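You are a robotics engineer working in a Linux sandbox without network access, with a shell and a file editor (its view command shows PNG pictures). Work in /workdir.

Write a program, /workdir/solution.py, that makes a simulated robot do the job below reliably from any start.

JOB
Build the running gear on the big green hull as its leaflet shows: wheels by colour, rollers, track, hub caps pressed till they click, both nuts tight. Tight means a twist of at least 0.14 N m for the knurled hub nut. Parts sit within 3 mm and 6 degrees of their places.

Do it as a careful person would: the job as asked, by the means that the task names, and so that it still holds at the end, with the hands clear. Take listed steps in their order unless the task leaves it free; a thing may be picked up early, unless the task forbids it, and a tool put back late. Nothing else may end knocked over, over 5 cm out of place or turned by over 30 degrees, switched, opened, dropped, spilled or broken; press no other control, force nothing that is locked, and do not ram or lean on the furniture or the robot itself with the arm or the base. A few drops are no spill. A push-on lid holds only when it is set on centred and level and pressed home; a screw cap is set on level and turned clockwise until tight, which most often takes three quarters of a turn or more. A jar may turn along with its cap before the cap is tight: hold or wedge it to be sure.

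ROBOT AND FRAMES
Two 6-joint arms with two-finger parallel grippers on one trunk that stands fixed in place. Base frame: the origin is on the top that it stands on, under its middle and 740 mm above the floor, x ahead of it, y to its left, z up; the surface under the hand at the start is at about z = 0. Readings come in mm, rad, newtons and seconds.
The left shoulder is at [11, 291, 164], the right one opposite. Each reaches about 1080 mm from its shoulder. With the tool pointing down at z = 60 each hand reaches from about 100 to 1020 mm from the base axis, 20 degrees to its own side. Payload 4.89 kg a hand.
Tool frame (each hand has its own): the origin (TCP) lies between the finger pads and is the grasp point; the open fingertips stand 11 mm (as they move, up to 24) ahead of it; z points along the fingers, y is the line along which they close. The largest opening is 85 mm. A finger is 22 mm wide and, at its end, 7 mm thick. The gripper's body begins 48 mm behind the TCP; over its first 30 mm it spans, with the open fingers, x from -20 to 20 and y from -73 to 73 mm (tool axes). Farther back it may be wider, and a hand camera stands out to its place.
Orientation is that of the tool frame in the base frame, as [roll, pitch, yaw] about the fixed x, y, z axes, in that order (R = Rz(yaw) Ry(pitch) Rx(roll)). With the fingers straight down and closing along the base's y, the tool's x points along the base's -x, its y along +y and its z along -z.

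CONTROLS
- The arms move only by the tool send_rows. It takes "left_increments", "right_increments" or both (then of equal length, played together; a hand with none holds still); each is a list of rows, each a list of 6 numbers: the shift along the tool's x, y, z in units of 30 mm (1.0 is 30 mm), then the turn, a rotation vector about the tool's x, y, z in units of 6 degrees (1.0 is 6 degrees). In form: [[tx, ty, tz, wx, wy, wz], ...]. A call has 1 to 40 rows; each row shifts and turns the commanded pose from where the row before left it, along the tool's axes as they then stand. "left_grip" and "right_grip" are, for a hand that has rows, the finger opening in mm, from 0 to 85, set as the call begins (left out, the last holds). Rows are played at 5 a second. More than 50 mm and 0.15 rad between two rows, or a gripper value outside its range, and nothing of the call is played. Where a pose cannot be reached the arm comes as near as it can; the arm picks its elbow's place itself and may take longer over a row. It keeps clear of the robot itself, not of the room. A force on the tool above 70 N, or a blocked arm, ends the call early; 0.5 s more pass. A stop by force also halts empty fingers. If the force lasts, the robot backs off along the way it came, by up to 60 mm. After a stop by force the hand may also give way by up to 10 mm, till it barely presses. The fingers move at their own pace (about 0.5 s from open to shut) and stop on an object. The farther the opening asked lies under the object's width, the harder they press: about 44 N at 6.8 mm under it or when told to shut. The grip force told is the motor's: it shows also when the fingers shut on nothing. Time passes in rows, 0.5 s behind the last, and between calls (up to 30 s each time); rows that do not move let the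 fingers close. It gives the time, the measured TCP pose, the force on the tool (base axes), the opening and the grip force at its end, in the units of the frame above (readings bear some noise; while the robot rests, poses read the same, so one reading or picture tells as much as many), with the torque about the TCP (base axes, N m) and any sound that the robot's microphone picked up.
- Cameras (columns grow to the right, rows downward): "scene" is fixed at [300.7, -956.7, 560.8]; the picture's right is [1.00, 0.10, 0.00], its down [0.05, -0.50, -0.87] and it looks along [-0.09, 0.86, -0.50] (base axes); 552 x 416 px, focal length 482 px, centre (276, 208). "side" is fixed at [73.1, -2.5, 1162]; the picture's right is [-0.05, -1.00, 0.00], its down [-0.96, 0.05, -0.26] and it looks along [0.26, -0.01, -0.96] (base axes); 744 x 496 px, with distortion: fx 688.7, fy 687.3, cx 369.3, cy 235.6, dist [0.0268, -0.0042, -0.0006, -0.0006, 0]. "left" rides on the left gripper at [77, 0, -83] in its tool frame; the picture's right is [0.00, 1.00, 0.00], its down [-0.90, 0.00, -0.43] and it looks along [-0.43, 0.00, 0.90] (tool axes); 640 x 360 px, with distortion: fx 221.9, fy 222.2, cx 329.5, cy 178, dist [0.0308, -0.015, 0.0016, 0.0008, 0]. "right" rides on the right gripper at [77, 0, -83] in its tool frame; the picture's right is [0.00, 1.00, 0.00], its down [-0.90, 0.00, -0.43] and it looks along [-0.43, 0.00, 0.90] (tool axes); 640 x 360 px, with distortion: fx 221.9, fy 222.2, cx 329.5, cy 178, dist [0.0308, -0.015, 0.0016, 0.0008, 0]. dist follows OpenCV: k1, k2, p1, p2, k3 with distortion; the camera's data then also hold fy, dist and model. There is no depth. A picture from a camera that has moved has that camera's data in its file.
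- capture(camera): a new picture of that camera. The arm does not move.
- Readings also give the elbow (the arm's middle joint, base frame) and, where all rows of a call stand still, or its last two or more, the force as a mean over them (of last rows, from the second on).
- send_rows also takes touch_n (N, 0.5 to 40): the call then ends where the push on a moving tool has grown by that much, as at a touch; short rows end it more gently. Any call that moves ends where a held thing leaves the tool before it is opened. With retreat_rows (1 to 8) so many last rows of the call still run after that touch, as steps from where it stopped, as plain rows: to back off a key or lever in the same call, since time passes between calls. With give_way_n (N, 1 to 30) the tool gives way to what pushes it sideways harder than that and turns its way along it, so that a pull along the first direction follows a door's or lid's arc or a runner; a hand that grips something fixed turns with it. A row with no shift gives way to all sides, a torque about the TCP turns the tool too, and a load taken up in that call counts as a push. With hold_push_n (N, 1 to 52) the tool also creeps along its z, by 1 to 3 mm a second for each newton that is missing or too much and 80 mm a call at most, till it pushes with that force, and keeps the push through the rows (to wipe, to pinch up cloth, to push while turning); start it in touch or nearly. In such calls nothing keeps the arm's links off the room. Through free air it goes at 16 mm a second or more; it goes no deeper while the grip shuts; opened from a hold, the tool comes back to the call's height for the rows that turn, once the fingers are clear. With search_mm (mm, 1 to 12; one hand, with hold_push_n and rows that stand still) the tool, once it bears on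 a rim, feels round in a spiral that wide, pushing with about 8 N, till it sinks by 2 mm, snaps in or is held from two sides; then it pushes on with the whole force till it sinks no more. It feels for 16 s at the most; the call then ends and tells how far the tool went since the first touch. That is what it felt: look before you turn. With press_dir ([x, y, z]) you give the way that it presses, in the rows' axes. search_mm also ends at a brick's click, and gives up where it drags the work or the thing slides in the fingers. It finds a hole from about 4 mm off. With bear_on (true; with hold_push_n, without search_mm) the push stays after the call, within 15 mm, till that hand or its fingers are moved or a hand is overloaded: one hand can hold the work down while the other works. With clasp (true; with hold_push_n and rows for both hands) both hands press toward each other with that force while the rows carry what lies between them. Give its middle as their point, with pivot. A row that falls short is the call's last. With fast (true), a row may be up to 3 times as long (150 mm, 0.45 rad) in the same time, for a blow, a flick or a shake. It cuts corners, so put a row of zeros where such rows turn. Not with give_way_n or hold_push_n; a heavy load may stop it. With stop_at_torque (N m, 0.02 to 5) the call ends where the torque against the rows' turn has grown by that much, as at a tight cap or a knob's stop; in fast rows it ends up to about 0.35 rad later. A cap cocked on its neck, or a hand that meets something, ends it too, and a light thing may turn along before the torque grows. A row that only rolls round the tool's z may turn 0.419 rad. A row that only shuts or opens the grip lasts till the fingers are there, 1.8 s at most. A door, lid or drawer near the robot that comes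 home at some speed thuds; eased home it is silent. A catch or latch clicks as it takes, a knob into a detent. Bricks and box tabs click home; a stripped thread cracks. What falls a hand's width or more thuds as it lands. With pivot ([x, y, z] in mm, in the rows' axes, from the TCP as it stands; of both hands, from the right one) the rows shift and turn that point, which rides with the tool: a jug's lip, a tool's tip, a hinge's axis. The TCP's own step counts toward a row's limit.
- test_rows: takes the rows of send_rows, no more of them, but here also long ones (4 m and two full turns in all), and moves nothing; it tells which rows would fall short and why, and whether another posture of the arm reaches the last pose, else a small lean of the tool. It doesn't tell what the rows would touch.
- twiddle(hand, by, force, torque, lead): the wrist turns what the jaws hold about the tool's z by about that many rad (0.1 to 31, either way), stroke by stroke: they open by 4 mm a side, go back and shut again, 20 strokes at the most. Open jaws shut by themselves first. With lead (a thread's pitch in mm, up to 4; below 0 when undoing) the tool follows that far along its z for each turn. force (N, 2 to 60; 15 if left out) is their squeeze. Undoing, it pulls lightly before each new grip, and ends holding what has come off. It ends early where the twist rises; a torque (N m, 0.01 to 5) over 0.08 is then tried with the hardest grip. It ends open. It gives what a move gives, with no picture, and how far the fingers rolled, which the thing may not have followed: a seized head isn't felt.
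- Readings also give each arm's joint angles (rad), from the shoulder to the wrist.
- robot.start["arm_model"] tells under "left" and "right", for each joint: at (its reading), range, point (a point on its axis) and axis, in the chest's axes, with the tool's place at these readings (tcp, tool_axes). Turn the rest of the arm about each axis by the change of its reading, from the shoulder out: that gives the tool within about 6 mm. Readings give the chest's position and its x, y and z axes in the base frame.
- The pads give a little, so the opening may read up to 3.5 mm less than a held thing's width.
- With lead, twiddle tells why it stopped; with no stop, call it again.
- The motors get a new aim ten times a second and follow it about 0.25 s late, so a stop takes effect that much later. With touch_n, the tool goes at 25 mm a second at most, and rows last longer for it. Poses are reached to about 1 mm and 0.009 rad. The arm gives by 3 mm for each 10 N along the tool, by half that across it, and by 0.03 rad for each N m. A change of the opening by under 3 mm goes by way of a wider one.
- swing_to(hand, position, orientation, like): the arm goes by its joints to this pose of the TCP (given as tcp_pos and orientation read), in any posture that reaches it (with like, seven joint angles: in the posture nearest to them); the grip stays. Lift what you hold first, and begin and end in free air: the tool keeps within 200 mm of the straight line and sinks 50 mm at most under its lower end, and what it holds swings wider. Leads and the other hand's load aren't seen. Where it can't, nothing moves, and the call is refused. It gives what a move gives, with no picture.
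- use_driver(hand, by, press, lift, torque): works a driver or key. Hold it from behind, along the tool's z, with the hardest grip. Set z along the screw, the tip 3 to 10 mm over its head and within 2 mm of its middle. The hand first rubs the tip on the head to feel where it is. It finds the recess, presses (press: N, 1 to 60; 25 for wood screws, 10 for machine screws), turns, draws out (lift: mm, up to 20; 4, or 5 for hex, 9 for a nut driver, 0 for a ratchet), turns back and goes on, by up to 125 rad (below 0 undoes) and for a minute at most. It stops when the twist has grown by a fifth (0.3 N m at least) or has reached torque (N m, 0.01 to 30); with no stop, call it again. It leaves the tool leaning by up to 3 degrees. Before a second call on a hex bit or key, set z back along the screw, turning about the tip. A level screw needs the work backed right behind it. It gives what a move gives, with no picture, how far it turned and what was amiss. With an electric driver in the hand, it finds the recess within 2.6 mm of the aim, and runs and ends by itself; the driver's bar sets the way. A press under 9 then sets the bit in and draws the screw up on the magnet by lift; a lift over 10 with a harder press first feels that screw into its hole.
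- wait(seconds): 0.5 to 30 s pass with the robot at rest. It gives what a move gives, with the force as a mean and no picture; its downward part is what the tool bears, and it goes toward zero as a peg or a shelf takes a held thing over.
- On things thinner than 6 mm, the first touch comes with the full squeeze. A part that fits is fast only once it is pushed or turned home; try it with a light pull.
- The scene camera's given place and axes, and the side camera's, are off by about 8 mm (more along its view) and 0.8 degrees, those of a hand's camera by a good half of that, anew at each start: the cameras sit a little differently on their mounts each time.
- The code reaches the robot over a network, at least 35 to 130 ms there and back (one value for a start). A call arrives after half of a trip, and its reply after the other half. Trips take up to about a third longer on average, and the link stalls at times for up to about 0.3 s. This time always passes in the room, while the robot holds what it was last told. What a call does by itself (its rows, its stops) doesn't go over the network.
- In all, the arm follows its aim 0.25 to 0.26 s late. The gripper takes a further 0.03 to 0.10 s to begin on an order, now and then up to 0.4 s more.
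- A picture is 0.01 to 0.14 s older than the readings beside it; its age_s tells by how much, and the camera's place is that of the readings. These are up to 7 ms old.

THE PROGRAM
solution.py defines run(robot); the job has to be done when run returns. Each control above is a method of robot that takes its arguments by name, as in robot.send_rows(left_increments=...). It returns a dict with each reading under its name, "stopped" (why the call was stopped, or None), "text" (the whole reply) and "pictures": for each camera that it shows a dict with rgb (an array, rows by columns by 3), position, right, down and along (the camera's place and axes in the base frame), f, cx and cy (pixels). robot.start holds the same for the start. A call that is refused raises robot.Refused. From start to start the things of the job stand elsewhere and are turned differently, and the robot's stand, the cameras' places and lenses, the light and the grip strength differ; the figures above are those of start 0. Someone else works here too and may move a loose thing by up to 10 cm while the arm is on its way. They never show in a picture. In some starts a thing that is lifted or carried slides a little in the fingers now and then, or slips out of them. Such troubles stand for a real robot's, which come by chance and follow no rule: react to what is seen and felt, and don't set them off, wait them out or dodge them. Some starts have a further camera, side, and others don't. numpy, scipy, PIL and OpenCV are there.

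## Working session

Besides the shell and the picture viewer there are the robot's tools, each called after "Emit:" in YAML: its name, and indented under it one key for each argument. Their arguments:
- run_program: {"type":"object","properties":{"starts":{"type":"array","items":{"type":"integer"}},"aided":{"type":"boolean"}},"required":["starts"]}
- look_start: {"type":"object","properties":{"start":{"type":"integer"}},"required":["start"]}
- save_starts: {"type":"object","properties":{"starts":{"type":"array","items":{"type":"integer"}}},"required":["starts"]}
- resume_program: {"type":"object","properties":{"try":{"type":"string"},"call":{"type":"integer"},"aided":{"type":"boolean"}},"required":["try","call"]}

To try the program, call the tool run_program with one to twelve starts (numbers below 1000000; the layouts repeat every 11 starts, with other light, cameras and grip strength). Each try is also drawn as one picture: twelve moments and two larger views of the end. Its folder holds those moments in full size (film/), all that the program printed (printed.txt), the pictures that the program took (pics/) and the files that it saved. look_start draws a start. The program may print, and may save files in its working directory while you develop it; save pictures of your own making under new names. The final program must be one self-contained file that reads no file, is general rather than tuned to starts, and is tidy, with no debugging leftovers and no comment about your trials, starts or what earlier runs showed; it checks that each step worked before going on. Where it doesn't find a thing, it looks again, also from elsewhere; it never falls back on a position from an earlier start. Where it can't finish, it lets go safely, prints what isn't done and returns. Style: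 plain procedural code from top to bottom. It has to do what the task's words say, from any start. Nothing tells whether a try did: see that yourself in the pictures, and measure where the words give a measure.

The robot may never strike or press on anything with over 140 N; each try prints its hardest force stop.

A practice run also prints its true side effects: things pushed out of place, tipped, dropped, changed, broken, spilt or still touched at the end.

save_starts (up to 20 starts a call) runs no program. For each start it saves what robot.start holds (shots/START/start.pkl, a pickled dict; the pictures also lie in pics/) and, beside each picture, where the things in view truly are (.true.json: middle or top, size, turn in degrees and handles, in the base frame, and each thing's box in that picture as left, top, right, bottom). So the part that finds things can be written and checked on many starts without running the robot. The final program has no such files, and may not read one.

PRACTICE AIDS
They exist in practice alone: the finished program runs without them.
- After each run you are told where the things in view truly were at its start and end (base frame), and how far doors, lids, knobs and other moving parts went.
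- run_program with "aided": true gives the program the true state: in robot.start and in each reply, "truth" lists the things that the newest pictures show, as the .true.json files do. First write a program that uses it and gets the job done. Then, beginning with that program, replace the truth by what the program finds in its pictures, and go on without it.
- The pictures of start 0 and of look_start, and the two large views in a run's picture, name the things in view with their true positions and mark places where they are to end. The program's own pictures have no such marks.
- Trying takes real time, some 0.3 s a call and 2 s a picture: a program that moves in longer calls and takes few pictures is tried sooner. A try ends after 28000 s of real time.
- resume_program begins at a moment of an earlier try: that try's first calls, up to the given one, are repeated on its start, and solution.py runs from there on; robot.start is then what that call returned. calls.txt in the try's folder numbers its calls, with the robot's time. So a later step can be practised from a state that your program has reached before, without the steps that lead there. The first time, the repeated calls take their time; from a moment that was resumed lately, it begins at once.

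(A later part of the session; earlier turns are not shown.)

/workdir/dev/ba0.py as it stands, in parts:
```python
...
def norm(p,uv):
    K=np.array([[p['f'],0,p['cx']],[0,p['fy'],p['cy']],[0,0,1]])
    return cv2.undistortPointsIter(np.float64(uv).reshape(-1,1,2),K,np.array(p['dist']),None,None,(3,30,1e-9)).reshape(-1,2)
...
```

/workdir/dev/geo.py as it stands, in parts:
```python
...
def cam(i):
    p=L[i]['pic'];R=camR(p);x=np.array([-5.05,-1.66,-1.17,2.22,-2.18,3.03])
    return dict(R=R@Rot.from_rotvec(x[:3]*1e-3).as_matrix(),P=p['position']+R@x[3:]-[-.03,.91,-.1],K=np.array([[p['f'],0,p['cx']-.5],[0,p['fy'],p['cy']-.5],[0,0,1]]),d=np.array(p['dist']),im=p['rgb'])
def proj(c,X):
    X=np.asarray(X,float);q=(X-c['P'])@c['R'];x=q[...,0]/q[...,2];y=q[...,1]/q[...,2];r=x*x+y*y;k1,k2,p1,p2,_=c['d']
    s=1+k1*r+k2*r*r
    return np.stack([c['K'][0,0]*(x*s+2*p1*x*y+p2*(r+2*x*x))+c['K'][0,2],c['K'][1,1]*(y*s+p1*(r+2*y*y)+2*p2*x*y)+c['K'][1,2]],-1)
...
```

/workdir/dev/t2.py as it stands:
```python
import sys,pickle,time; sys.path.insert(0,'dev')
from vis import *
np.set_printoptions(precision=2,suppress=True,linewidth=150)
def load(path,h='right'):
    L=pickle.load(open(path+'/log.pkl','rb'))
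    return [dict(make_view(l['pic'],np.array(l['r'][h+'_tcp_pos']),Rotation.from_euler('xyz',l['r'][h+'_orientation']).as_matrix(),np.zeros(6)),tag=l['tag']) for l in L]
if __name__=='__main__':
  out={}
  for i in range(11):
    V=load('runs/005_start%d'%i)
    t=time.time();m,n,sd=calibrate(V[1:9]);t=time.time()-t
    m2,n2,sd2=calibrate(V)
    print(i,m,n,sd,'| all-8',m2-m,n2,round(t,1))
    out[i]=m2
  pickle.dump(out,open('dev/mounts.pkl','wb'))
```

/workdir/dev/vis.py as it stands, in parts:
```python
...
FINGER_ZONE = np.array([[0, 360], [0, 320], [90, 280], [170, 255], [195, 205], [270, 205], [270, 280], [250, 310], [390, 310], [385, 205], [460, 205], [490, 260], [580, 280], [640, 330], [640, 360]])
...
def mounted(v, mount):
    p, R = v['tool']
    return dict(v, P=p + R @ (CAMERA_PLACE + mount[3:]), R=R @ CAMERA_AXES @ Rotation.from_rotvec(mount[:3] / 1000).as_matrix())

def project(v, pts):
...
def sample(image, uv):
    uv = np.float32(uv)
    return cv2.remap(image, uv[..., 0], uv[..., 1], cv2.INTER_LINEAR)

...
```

```bash
cd /workdir && cat > dev/truth.py <<'E'
import json,glob,numpy as np
Y={0:-115,1:-515,2:-65,3:-215,4:-215,5:-115,6:-115,7:-115,8:-515,9:-515,10:-115}
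def things(i):
    out={}
    for f in glob.glob('/workdir/shots/%d/pics/*.true.json'%i):
        for t in json.load(open(f))['things']: out[(t['name'],*t['centre'])]=t
    return list(out.values())
if __name__=='__main__':
  for i in range(11):
    T=things(i);print('L',i,Y[i],' '.join('%s(%d,%d)'%(t['name'].split()[0][:3],t['centre'][0]-383,t['centre'][1]-Y[i]) for t in T))
  print({(t['name'],tuple(t['size'])) for i in range(11) for t in things(i)})
E
python3 dev/truth.py
cat > dev/t8.py <<'E'
import sys; sys.path.insert(0,'dev')
from t2 import *
from truth import Y
M=pickle.load(open('dev/mounts.pkl','rb'))
ims=[]
for i in range(11):
    V=[mounted(v,M[i][1]) for v in load('runs/005_start%d'%i)]
    res=1.4
    X,Yy=np.meshgrid(np.arange(370,-430,-res),np.arange(520,-430,-res),indexing='ij')
    P=np.dstack([X+383,Yy+Y[i],X*0+8]);best=np.full(X.shape,1e9);im=np.zeros(X.shape+(3,),np.uint8)
    mask=np.full((360,640),255,np.uint8);cv2.fillPoly(mask,[FINGER_ZONE],0)
    for k in (12,13,14,15,16,17,1):
        v=V[k];uv=project(v,P);d=np.linalg.norm(P-v['P'],axis=2)+1e9*(sample(mask,uv)<255)
        s=sample(v['rgb'],uv)*(200/np.percentile(v['rgb'],85));m=d<best;im[m]=np.clip(s[m][:,::-1],0,255);best[m]=d[m]
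    cv2.putText(im,str(i),(5,25),0,1,(0,0,255),2);ims.append(im)
ims.append(ims[0]*0)
cv2.imwrite('v/a.png',np.vstack([np.hstack(ims[i:i+3]) for i in (0,3,6,9)]))
E
python3 dev/t8.py
```

```text
L 0 -115 roa(-46,441) roa(-243,241) roa(49,353) roa(124,157) roa(-65,277) roa(-218,383) idl(62,275) too(208,352) ret(97,-138) ret(65,-323) ret(50,-268) mou(-157,-2) hub(-201,-225) hub(-152,-263) hub(-113,-288) hub(-71,-246)
L 1 -515 roa(-209,257) roa(-234,332) roa(-93,310) roa(34,262) roa(-30,250) roa(-232,422) idl(164,263) too(40,415) ret(-79,-231) ret(22,-289) ret(-21,-248) mou(-143,2) hub(-228,-118) hub(-287,-256) hub(-232,-211) hub(-104,-295)
L 2 -65 roa(-46,418) roa(-113,259) roa(73,422) roa(49,273) roa(-34,279) roa(-213,272) idl(239,274) too(229,345) ret(-80,-209) ret(112,-197) ret(64,-349) mou(-176,8) hub(-150,-217) hub(-98,-300) hub(-192,-346) hub(57,-309)
L 3 -215 roa(101,335) roa(-99,197) roa(-3,340) roa(45,263) roa(-119,299) roa(-197,348) idl(179,292) too(105,417) ret(54,-247) ret(2,-252) ret(118,-382) mou(-208,14) hub(-104,-235) hub(-161,-216) hub(-13,-333) hub(-129,-99)
L 4 -215 roa(-49,381) roa(-141,282) roa(89,346) roa(48,271) roa(-49,262) roa(-212,332) idl(253,304) too(192,392) ret(133,-164) ret(7,-323) ret(2,-276) mou(-121,15) hub(-73,-286) hub(-218,-175) hub(-263,-319) hub(-106,-243)
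L 5 -115 roa(-66,354) roa(-189,266) roa(72,405) roa(117,257) roa(64,319) roa(-111,274) idl(265,274) too(162,384) ret(71,-268) ret(120,-201) ret(83,-319) mou(-176,28) hub(-113,-228) hub(24,-329) hub(-195,-261) hub(-72,-237)
L 6 -115 roa(-50,341) roa(-273,187) roa(-42,444) roa(73,294) roa(-93,274) roa(-162,333) idl(211,280) too(68,393) ret(113,-204) ret(59,-254) ret(70,-363) mou(-110,25) hub(-213,-141) hub(-119,-217) hub(-135,-282) hub(-157,-198)
L 7 -115 roa(-27,431) roa(-167,270) roa(22,345) roa(131,164) roa(-58,293) roa(-256,325) idl(107,278) too(206,313) ret(9,-241) ret(-5,-327) ret(98,-309) mou(-103,1) hub(-177,-177) hub(-133,-322) hub(-206,-319) hub(-122,-254)
L 8 -515 roa(-40,345) roa(-193,226) roa(34,369) roa(51,290) roa(-83,282) roa(-158,352) idl(178,314) too(102,442) ret(84,-294) ret(-99,-259) ret(108,-359) mou(-110,38) hub(-258,-264) hub(-189,-332) hub(-118,-342) hub(-100,-221)
L 9 -515 roa(-47,375) roa(-115,291) roa(87,422) roa(121,283) roa(-30,263) roa(-255,334) idl(295,263) too(190,338) ret(-88,-226) ret(12,-275) ret(65,-349) mou(-152,19) hub(-235,-200) hub(-145,-298) hub(-279,-328) hub(-69,-109)
L 10 -115 roa(-43,369) roa(-319,214) roa(-54,453) roa(17,279) roa(-156,262) roa(-246,277) idl(149,268) too(194,339) ret(127,-172) ret(52,-314) ret(96,-259) mou(-192,-76) hub(-89,-56) hub(-71,-222) hub(-108,-300) hub(-65,-128)
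{('toothed drive wheel', (41.0, 41.0, 20.0)), ('hub cap', (16.0, 16.0, 12.0)), ('return roller', (16.0, 16.0, 20.0)), ('idler wheel', (41.0, 41.0, 20.0)), ('road wheel', (41.0, 41.0, 20.0)), ('moulded track', (391.0, 66.0, 17.0))}
```

View /workdir/v/a.png

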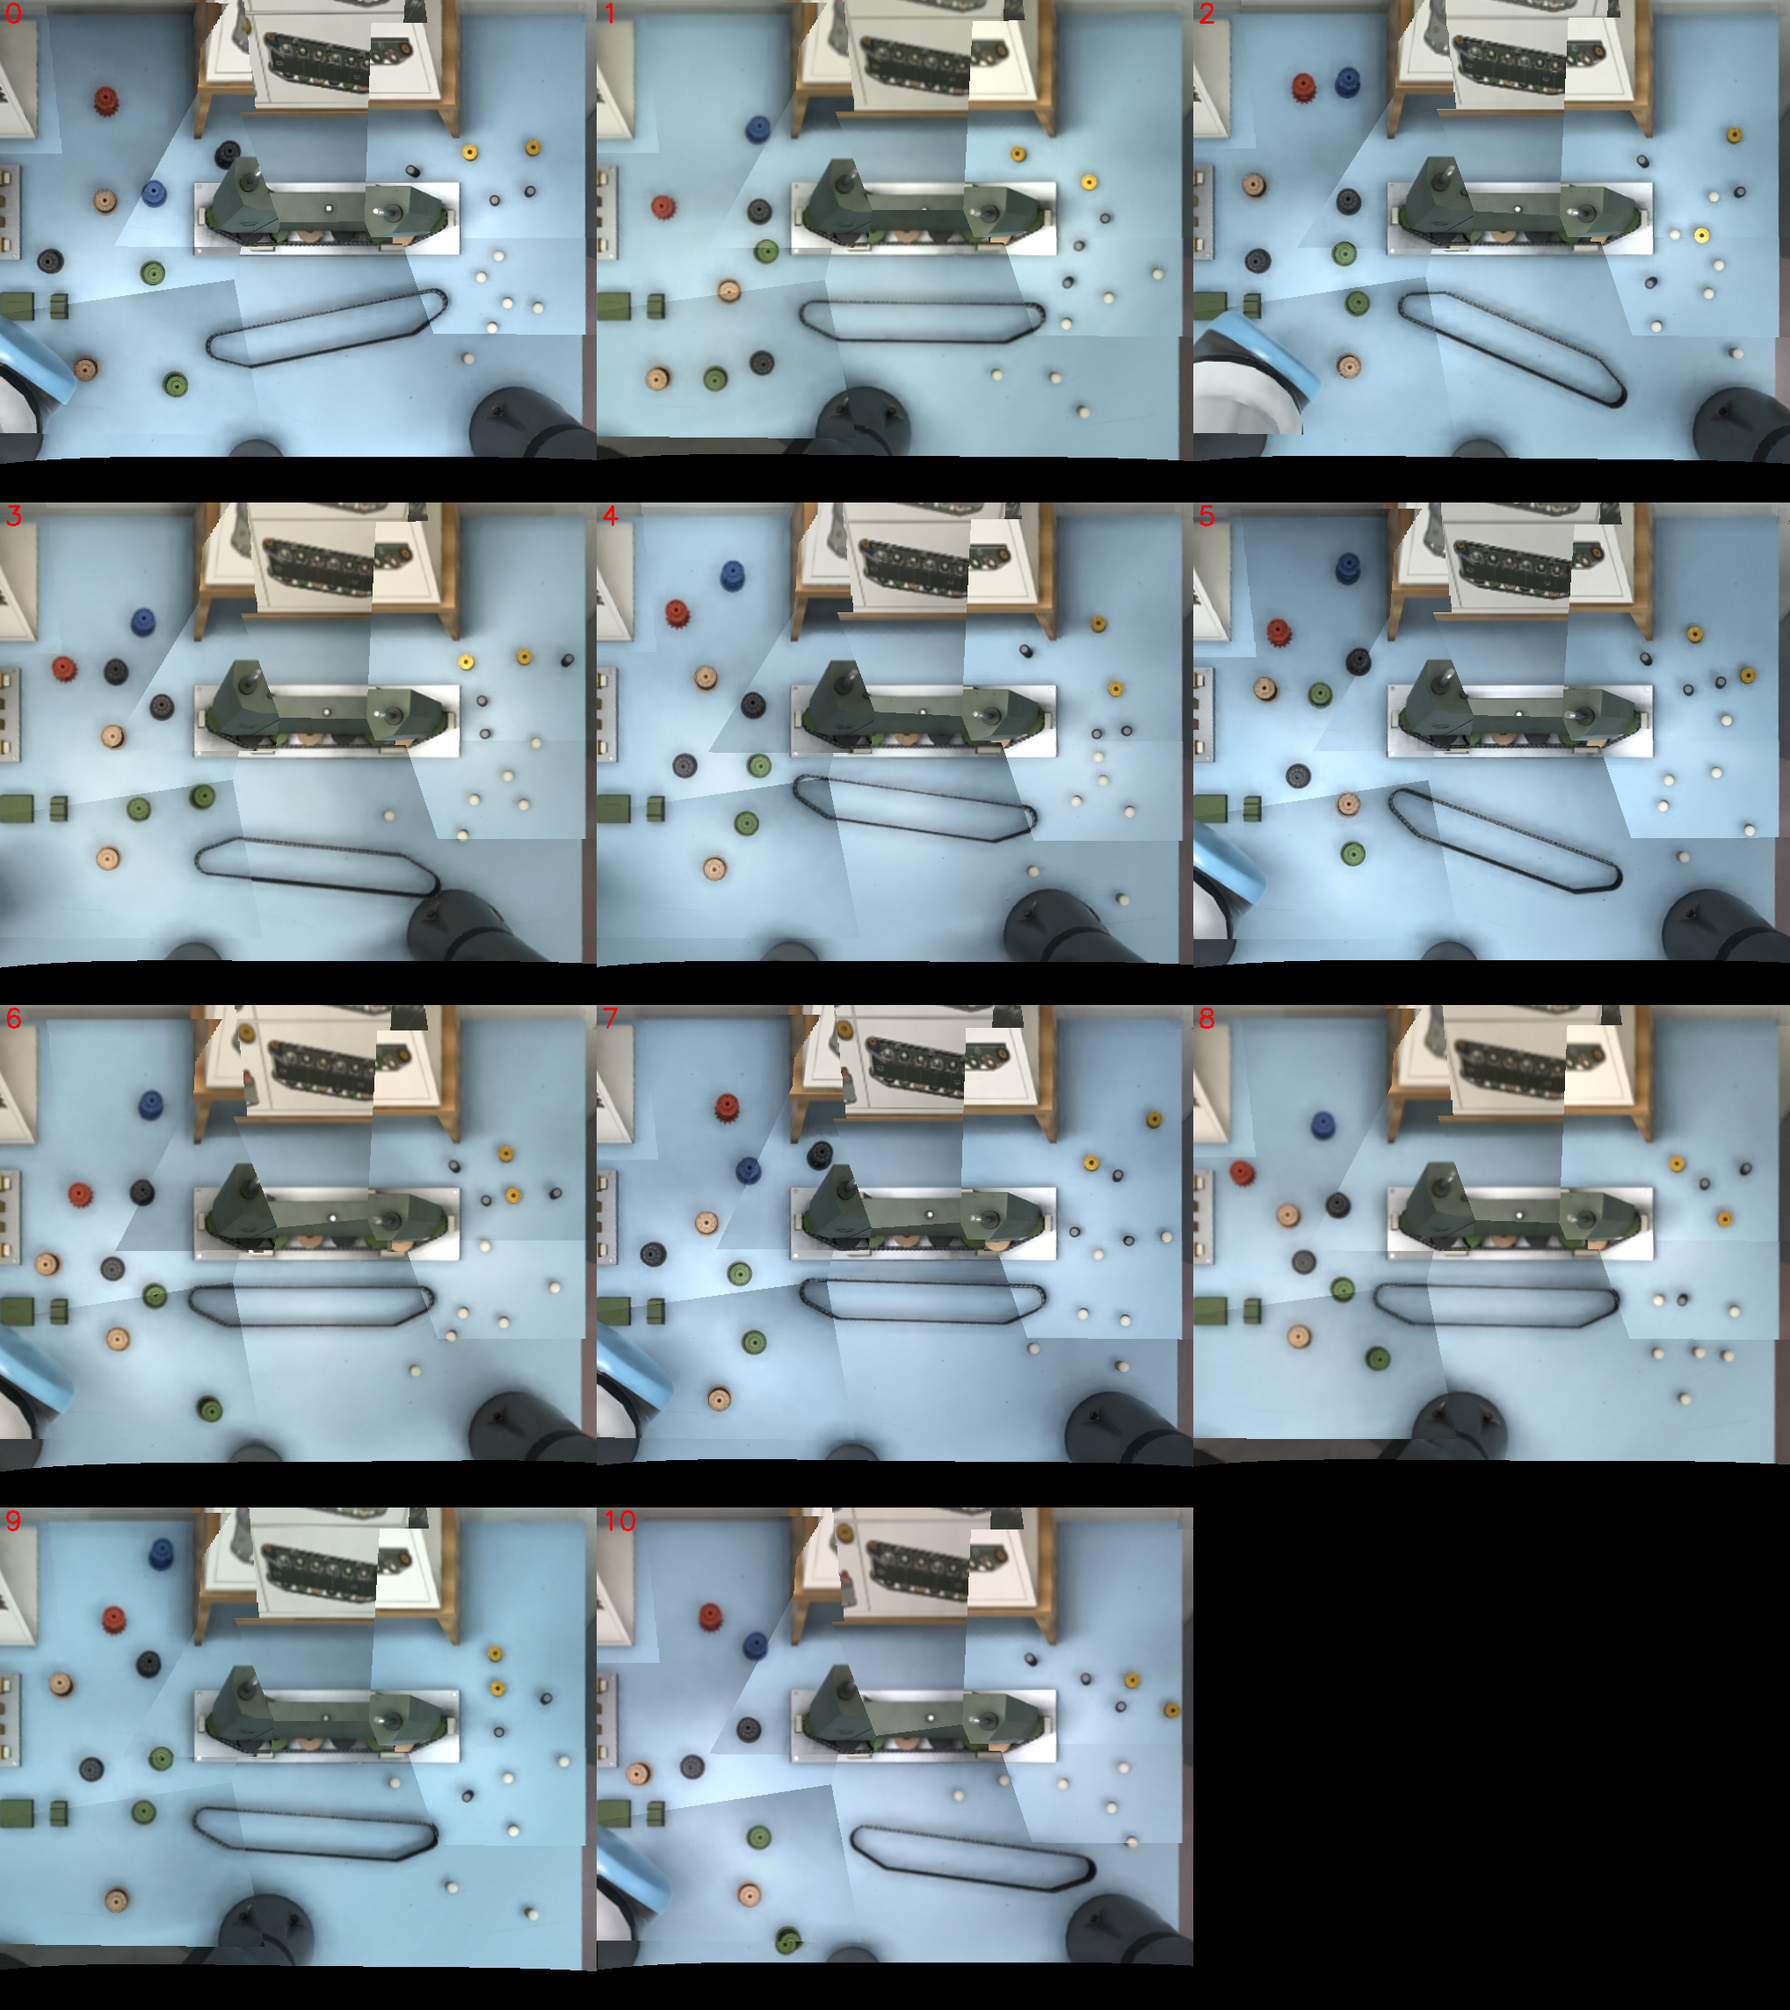

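```bash
cd /workdir
cat > dev/t9.py <<'E'
exec(open('dev/geo.py').read())
ims=[]
for i,p in ((19,(318,162,10)),(20,(318,162,10)),(21,(318,162,10)),(23,(445,160,10)),(23,(432,238,10)),(28,(591,237,10)),(31,(433,-383,10)),(32,(433,-383,10)),(31,(512,-344,5)),(32,(512,-344,5)),(32,(518,-444,5)),(33,(312,-361,6))):
    c=cam(i);u=proj(c,p);d=np.linalg.norm(c['P']-p);s=int(222*34/d*1.1)
    im=cv2.getRectSubPix(c['im'],(2*s,2*s),tuple(map(float,u)))[::-1,::-1,::-1]
    im=cv2.resize(np.clip(im*1.4,0,255).astype(np.uint8),(400,400),interpolation=2);cv2.putText(im,'%d %d'%(i,d),(5,20),0,.6,(0,0,255),2);ims.append(im)
cv2.imwrite('v/a.png',np.vstack([np.hstack(ims[i:i+4]) for i in (0,4,8)]))
E
python3 dev/t9.py
```

```text
(no output)
```

View /workdir/v/a.png

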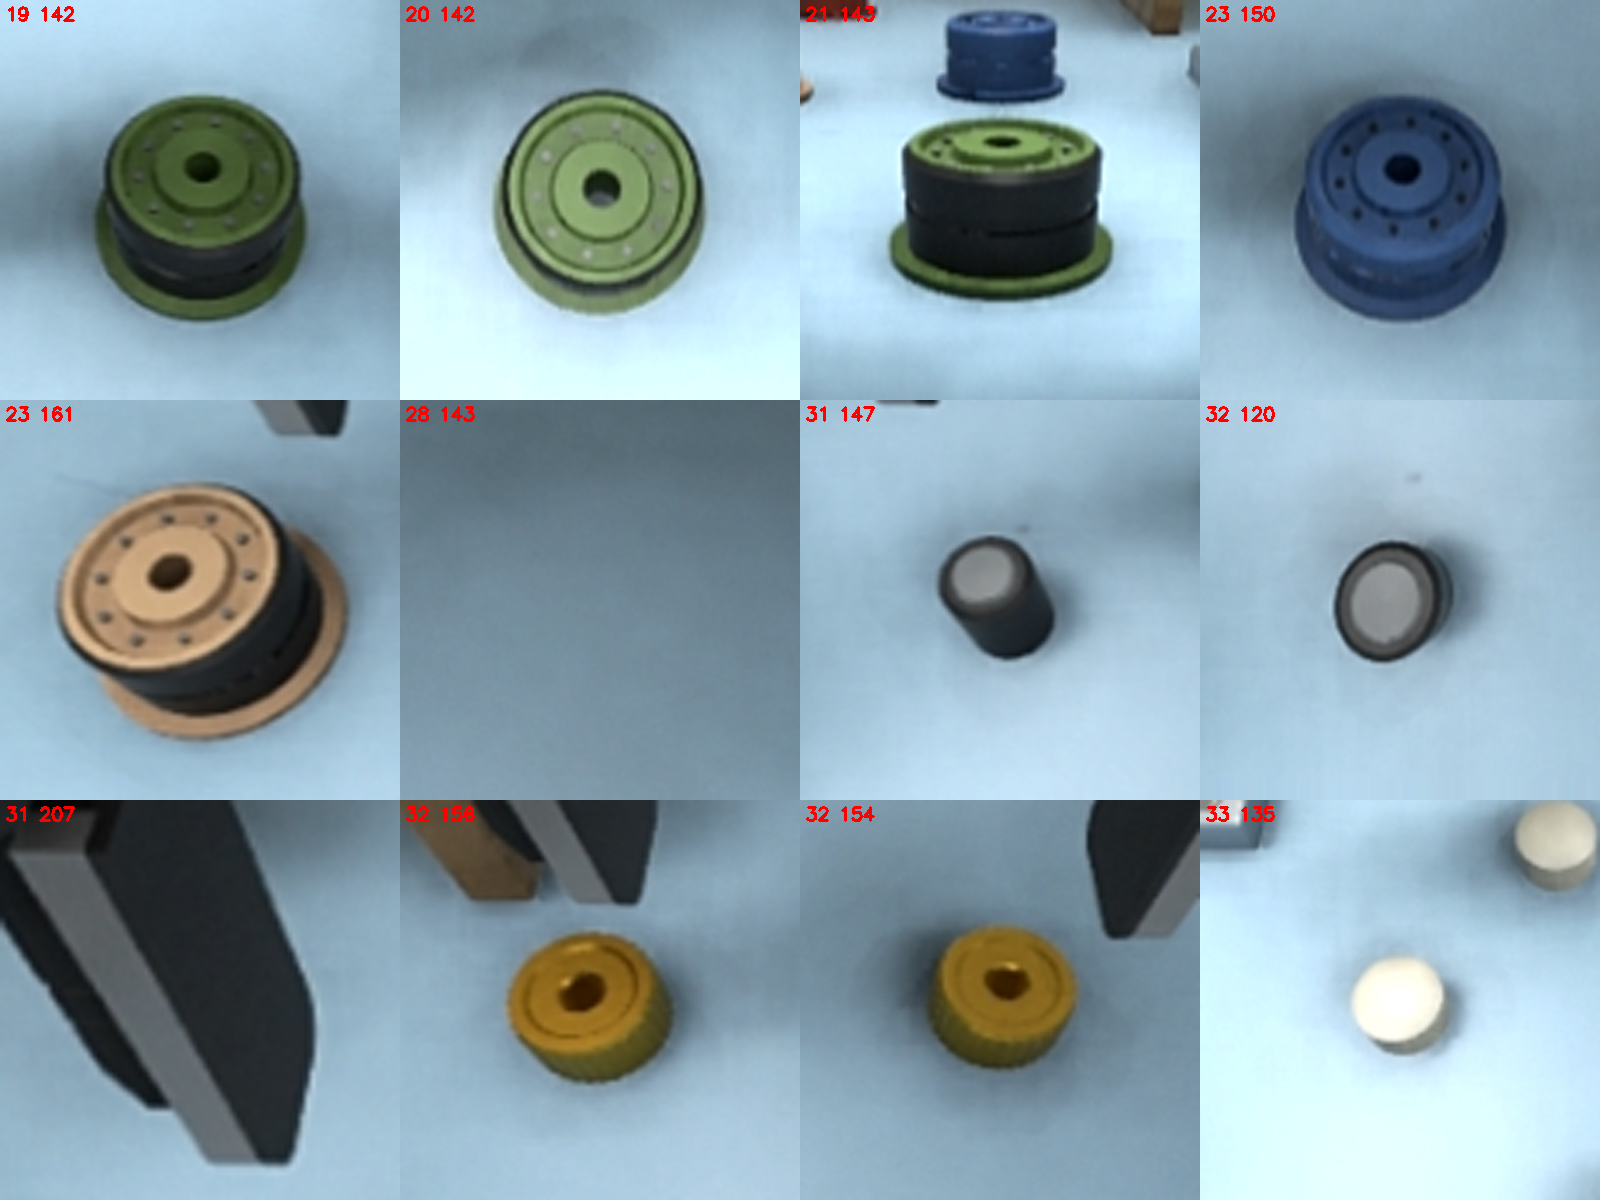

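```bash
cd /workdir && cat > dev/xp.py <<'E'
import numpy as np, cv2, pickle
from scipy.spatial.transform import Rotation
np.set_printoptions(precision=1,suppress=True,linewidth=200)
DOWN=np.diag([-1.,1,-1]);S={'log':[]}
def axes(q): return Rotation.from_euler('ZYX',q[3:6],degrees=True).as_matrix()@DOWN
def tool(h):
    r=S['r'];return np.array(r[h+'_tcp_pos'],float),Rotation.from_euler('xyz',r[h+'_orientation']).as_matrix()
def now(h):
    p,R=tool(h);return np.r_[p,Rotation.from_matrix(R@DOWN).as_euler('ZYX',degrees=True)]
def show(w,h):
    r=S['r'];q=now(h)
    print(w,'t%.0f'%r['time'],q[:3],np.round(q[3:],2).tolist(),'F',r[h+'_ft_force'],'M',r[h+'_moment'],'g',r[h+'_finger_gap'],r[h+'_grasp_force'],r['stopped'] or '',{k:v for k,v in r.items() if not k.startswith(('left','right','chest','truth','pict','text','time','stopped','arm_m'))} or '')
def send(h,rows,grip=None,**k):
    for i in range(0,len(rows),40):
        a={h+'_increments':[[float(v) for v in r] for r in rows[i:i+40]]}
        if grip is not None:a[h+'_grip']=grip
        S['r']=S['robot'].send_rows(**a,**k)
        if S['r']['stopped']:break
def go(h,*goals,grip=None,step=35,still=0,**k):
    q=now(h);rows=[]
    for g in goals:
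        g=np.r_[g,np.zeros(6-len(g))].astype(float)
        n=int(max(1,np.ceil(np.linalg.norm(g[:3]-q[:3])/step),np.ceil(np.linalg.norm(g[3:]-q[3:])/7)))
        for i in range(n):
            a,b=q+(g-q)*i/n,q+(g-q)*(i+1)/n;Ra=axes(a)
            rows.append([*(Ra.T@(b[:3]-a[:3])/30),*(Rotation.from_matrix(Ra.T@axes(b)).as_rotvec(degrees=True)/6)])
        q=g
    send(h,rows+[[0]*6]*still,grip,**k)
def shift(h,d,n=1,still=0,grip=None,**k):
    R=tool(h)[1];send(h,[[*(R.T@np.array(d,float)/30/n),0,0,0]]*n+[[0]*6]*still,grip,**k)
def settle(h,g,n=2,say=False):
    for i in range(n):
        go(h,g,still=2)
        if say:show(' settle',h)
def grip(h,g,n=1): send(h,[[0]*6]*n,g)
def shot(h,tag=''):
    c=S['robot'].capture(camera=h)
    S['log'].append(dict(tag=tag,hand=h,pic=c['pictures'][h],r={k:v for k,v in S['r'].items() if k not in('pictures','truth')}))
def begin(robot): S['robot']=robot;S['r']=robot.start
def save(): pickle.dump(S['log'],open('log.pkl','wb'))
E
cat > dev/e1.py <<'E'
def run(robot):
    begin(robot);h='right';H=np.array([383,-115.])
    try:
        go('left',(400,250,420),(400,600,420))
        def pick(p,yaw,opening,z,tag):
            go(h,(*now(h)[:2],260,now(h)[3]),(*p,260,yaw),(*p,z+60,yaw),grip=opening,still=2);shot(h,tag+' hover')
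            go(h,(*p,z,yaw),step=15,still=2);show(tag+' down',h);settle(h,(*p,z,yaw),2,tag=='green');shot(h,tag+' open')
            grip(h,0,3);show(tag+' shut',h);shot(h,tag+' shut')
            go(h,(*p,260,yaw),still=3);show(tag+' up',h);shot(h,tag+' held')
        def probe(p,yaw,z,depth,off,tag,touch=8):
            g=(*(np.array(p)+off),z,yaw);settle(h,g,3)
            shift(h,(0,0,-depth),int(depth/3),touch_n=touch);show(tag+str(off),h)
        pick((318,162),0,55,29,'green')
        p=H+(0,76.8);go(h,(*p,260,90),(*p,215,90),still=2);shot(h,'green over')
        for off in ((0,0),(0,.7),(0,1.4),(0,2.1),(1.4,0),(0,3),(0,0)):
            probe(p,90,214,45,off,'wheel')
            if off!=(0,0) or 'first' not in S: shift(h,(0,0,214-now(h)[2]),4);S['first']=1
        shot(h,'green on');grip(h,44,2);shot(h,'green let');shift(h,(0,0,40),3,2);show('released',h);shot(h,'green left')
        pick((433,-383),0,36,31,'roller')
        p=H+(31,0);go(h,(*p,260,0),(*p,215,0),still=2);shot(h,'roller over')
        for off in ((0,1.4),(0,2.8),(0,0)):
            probe(p,0,202,33,off,'roller')
            if off!=(0,0): shift(h,(0,0,202-now(h)[2]),4)
        grip(h,26,2);shift(h,(0,0,40),3,2);show('released',h);shot(h,'roller left')
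        pick((312,-361),0,36,27,'cap')
        p=H+(0,76.8);go(h,(*p,260,0),(*p,215,0),still=2);shot(h,'cap over')
        probe(p,0,212,24,(0,0),'cap',4)
        for f in (8,12,16,20,25,30):
            send(h,[[0]*6]*4,hold_push_n=f);show('push%d'%f,h)
        print(S['r']['text'])
        grip(h,26,2);shift(h,(0,0,40),3,2);show('released',h);shot(h,'cap left')
        pick((445,160),0,55,29,'idler')
        p=H+(22,173.5);go(h,(*p,260,60),(*p,215,60),still=2)
        probe(p,60,214,45,(0,0),'idler');grip(h,44,2);shift(h,(0,0,40),3,2);shot(h,'idler left')
        pick((518,-444),0,44,26,'nut')
        go(h,(*p,260,0),(*p,215,0),still=2);shot(h,'nut over')
        probe(p,0,212,24,(0,0),'nut',4);shot(h,'nut on')
        for i in range(3):
            S['r']=robot.twiddle(hand=h,by=12,force=15,torque=.2,lead=1);print(S['r']['text'][:330]);show('tw',h);shot(h,'nut tw')
        shift(h,(0,0,40),3,2);shot(h,'nut left')
    finally: save()
E
cat dev/xp.py dev/e1.py > solution.py
```

```text
(no output)
```

Emit:
run_program:
  starts: [0]
  aided: true

```text
start 0: the program ran to its end; ended at 330 s after 149 calls; force stops 0; side effects: none; picture: runs/006_start0/film.png
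truly, at the start (base frame, mm): road wheel middle [337.0, 326.0, 10.0], turned -165.0 degrees; road wheel middle [140.0, 126.0, 10.0], turned -51.0 degrees; road wheel middle [432.0, 238.0, 10.0], turned 128.0 degrees; road wheel middle [507.0, 42.0, 10.0], turned 69.0 degrees; road wheel middle [318.0, 162.0, 10.0], turned -13.0 degrees; road wheel middle [165.0, 268.0, 10.0], turned 171.0 degrees; idler wheel middle [445.0, 160.0, 10.0], turned 135.0 degrees; toothed drive wheel middle [591.0, 237.0, 10.0], turned -69.0 degrees; return roller middle [480.0, -253.0, 10.0], turned -127.0 degrees; return roller middle [448.0, -438.0, 10.0], turned 99.0 degrees; return roller middle [433.0, -383.0, 10.0], turned 131.0 degrees; moulded track middle [226.0, -117.0, 9.0], turned -78.0 degrees; hub cap middle [182.0, -340.0, 6.0], turned -177.0 degrees; hub cap middle [231.0, -378.0, 6.0], turned -57.0 degrees; hub cap middle [270.0, -403.0, 6.0], turned -145.0 degrees; hub cap middle [312.0, -361.0, 6.0], turned -91.0 degrees
truly, at the end (base frame, mm): road wheel middle [337.0, 326.0, 10.0], turned -165.0 degrees; road wheel middle [140.0, 126.0, 10.0], turned -51.0 degrees; road wheel middle [432.0, 238.0, 10.0], turned 128.0 degrees; road wheel middle [507.0, 42.0, 10.0], turned 69.0 degrees; road wheel middle [383.0, -38.0, 162.0], turned 78.0 degrees; road wheel middle [165.0, 268.0, 10.0], turned 171.0 degrees; idler wheel middle [405.0, 59.0, 162.0], turned -164.0 degrees; toothed drive wheel middle [591.0, 237.0, 10.0], turned -69.0 degrees; return roller middle [480.0, -253.0, 10.0], turned -127.0 degrees; return roller middle [448.0, -438.0, 10.0], turned 99.0 degrees; return roller middle [415.0, -114.0, 162.0], turned 131.0 degrees; moulded track middle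 [226.0, -117.0, 9.0], turned -78.0 degrees; hub cap middle [182.0, -340.0, 6.0], turned -177.0 degrees; hub cap middle [231.0, -378.0, 6.0], turned -57.0 degrees; hub cap middle [270.0, -403.0, 6.0], turned -145.0 degrees; hub cap middle [383.0, -38.0, 180.0], turned -91.0 degrees
  28.4] [0.21, -0.11, 0.21] F [-0.3, -0.4, 0.0] M [0.03, -0.07, 0.03] g 34.5 43.7  
idler up t158 [445.7 160.6 259.4] [0.21, -0.11, 0.21] F [-0.3, 0.2, 0.8] M [-0.02, 0.0, 0.0] g 34.5 43.7  
idler(0, 0) t168 [404.7  58.2 180.6] [60.19, 0.11, -0.21] F [-1.1, 0.5, 1.9] M [0.0, 0.01, -0.02] g 34.5 43.6 stopped in row 14 (right hand): the force on the tool changed by as much as was asked; the commanded pose now lies on the row's line, as far along as the tool got 
nut down t179 [ 517.9 -443.3   24.9] [-0.21, 0.11, 0.03] F [0.0, -0.8, -0.3] M [0.04, 0.03, -0.03] g 44.0 0.0  
nut shut t182 [ 518.4 -443.4   26.4] [0.32, -0.17, 0.03] F [-0.5, 0.0, 0.8] M [-0.02, -0.01, 0.01] g 24.0 43.4  
nut up t185 [ 518.8 -444.9  259.5] [-0.21, -0.11, -0.21] F [1.0, 0.2, -0.7] M [-0.01, 0.02, -0.02] g 24.0 43.7  
nut(0, 0) t195 [404.5  59.2 204.6] [-0.21, 0.0, -0.38] F [-1.6, 1.1, -0.5] M [0.0, 0.0, -0.02] g 24.0 43.9 stopped in row 4 (right hand): the force on the tool changed by as much as was asked; the commanded pose now lies on the row's line, as far along as the tool got 
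time: 241.3
left_tcp_pos: [399.2, 600.4, 422.2]
left_orientation: [-3.141, 0.0, -3.141]
left_ft_force: [0.6, -0.5, 0.8]
left_mean force: [0.04, 0.01, 0.36]
left_moment: [-0.02, -0.02, 0.03]
left_finger_gap: 85.4
left_grasp_force: 0.0
left_joint angles: [-0.845, -0.288, 0.0, 1.62, 1.332, 1.571, -0.845]
left_elbow: [-15.8, 320.6, 
tw t241 [404.3  59.7 203.4] [31.49, 0.4, -0.89] F [-0.4, 0.4, -0.6] M [-0.01, -0.01, -0.03] g 35.6 0.0  {'fingers rolled': 12.008, 'strokes': 6}
time: 288.7
left_tcp_pos: [399.2, 600.4, 422.2]
left_orientation: [-3.141, 0.0, -3.141]
left_ft_force: [-0.3, 0.1, -0.3]
left_mean force: [-0.04, -0.19, -0.11]
left_moment: [0.0, 0.0, 0.02]
left_finger_gap: 85.4
left_grasp_force: 0.1
left_joint angles: [-0.845, -0.288, 0.0, 1.62, 1.332, 1.571, -0.845]
left_elbow: [-15.8, 320.6, 
tw t289 [404.6  59.6 201.3] [63.52, 0.52, -0.89] F [0.0, 0.0, -1.0] M [0.02, 0.02, 0.01] g 35.6 0.1  {'fingers rolled': 12.008, 'strokes': 6}
time: 328.2
left_tcp_pos: [399.2, 600.4, 422.2]
left_orientation: [-3.141, 0.0, -3.141]
left_ft_force: [-0.5, 0.3, 0.1]
left_mean force: [-0.05, -0.26, 0.05]
left_moment: [-0.03, 0.0, -0.04]
left_finger_gap: 85.4
left_grasp_force: 0.1
left_joint angles: [-0.845, -0.288, 0.0, 1.62, 1.332, 1.571, -0.845]
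left_elbow: [-15.8, 320.6,
tw t328 [404.3  59.6 200.4] [-84.09, -0.92, 0.32] F [-0.4, -0.1, -0.4] M [0.01, -0.01, -0.02] g 35.6 0.2  {'fingers rolled': 12.008, 'strokes': 5}
```

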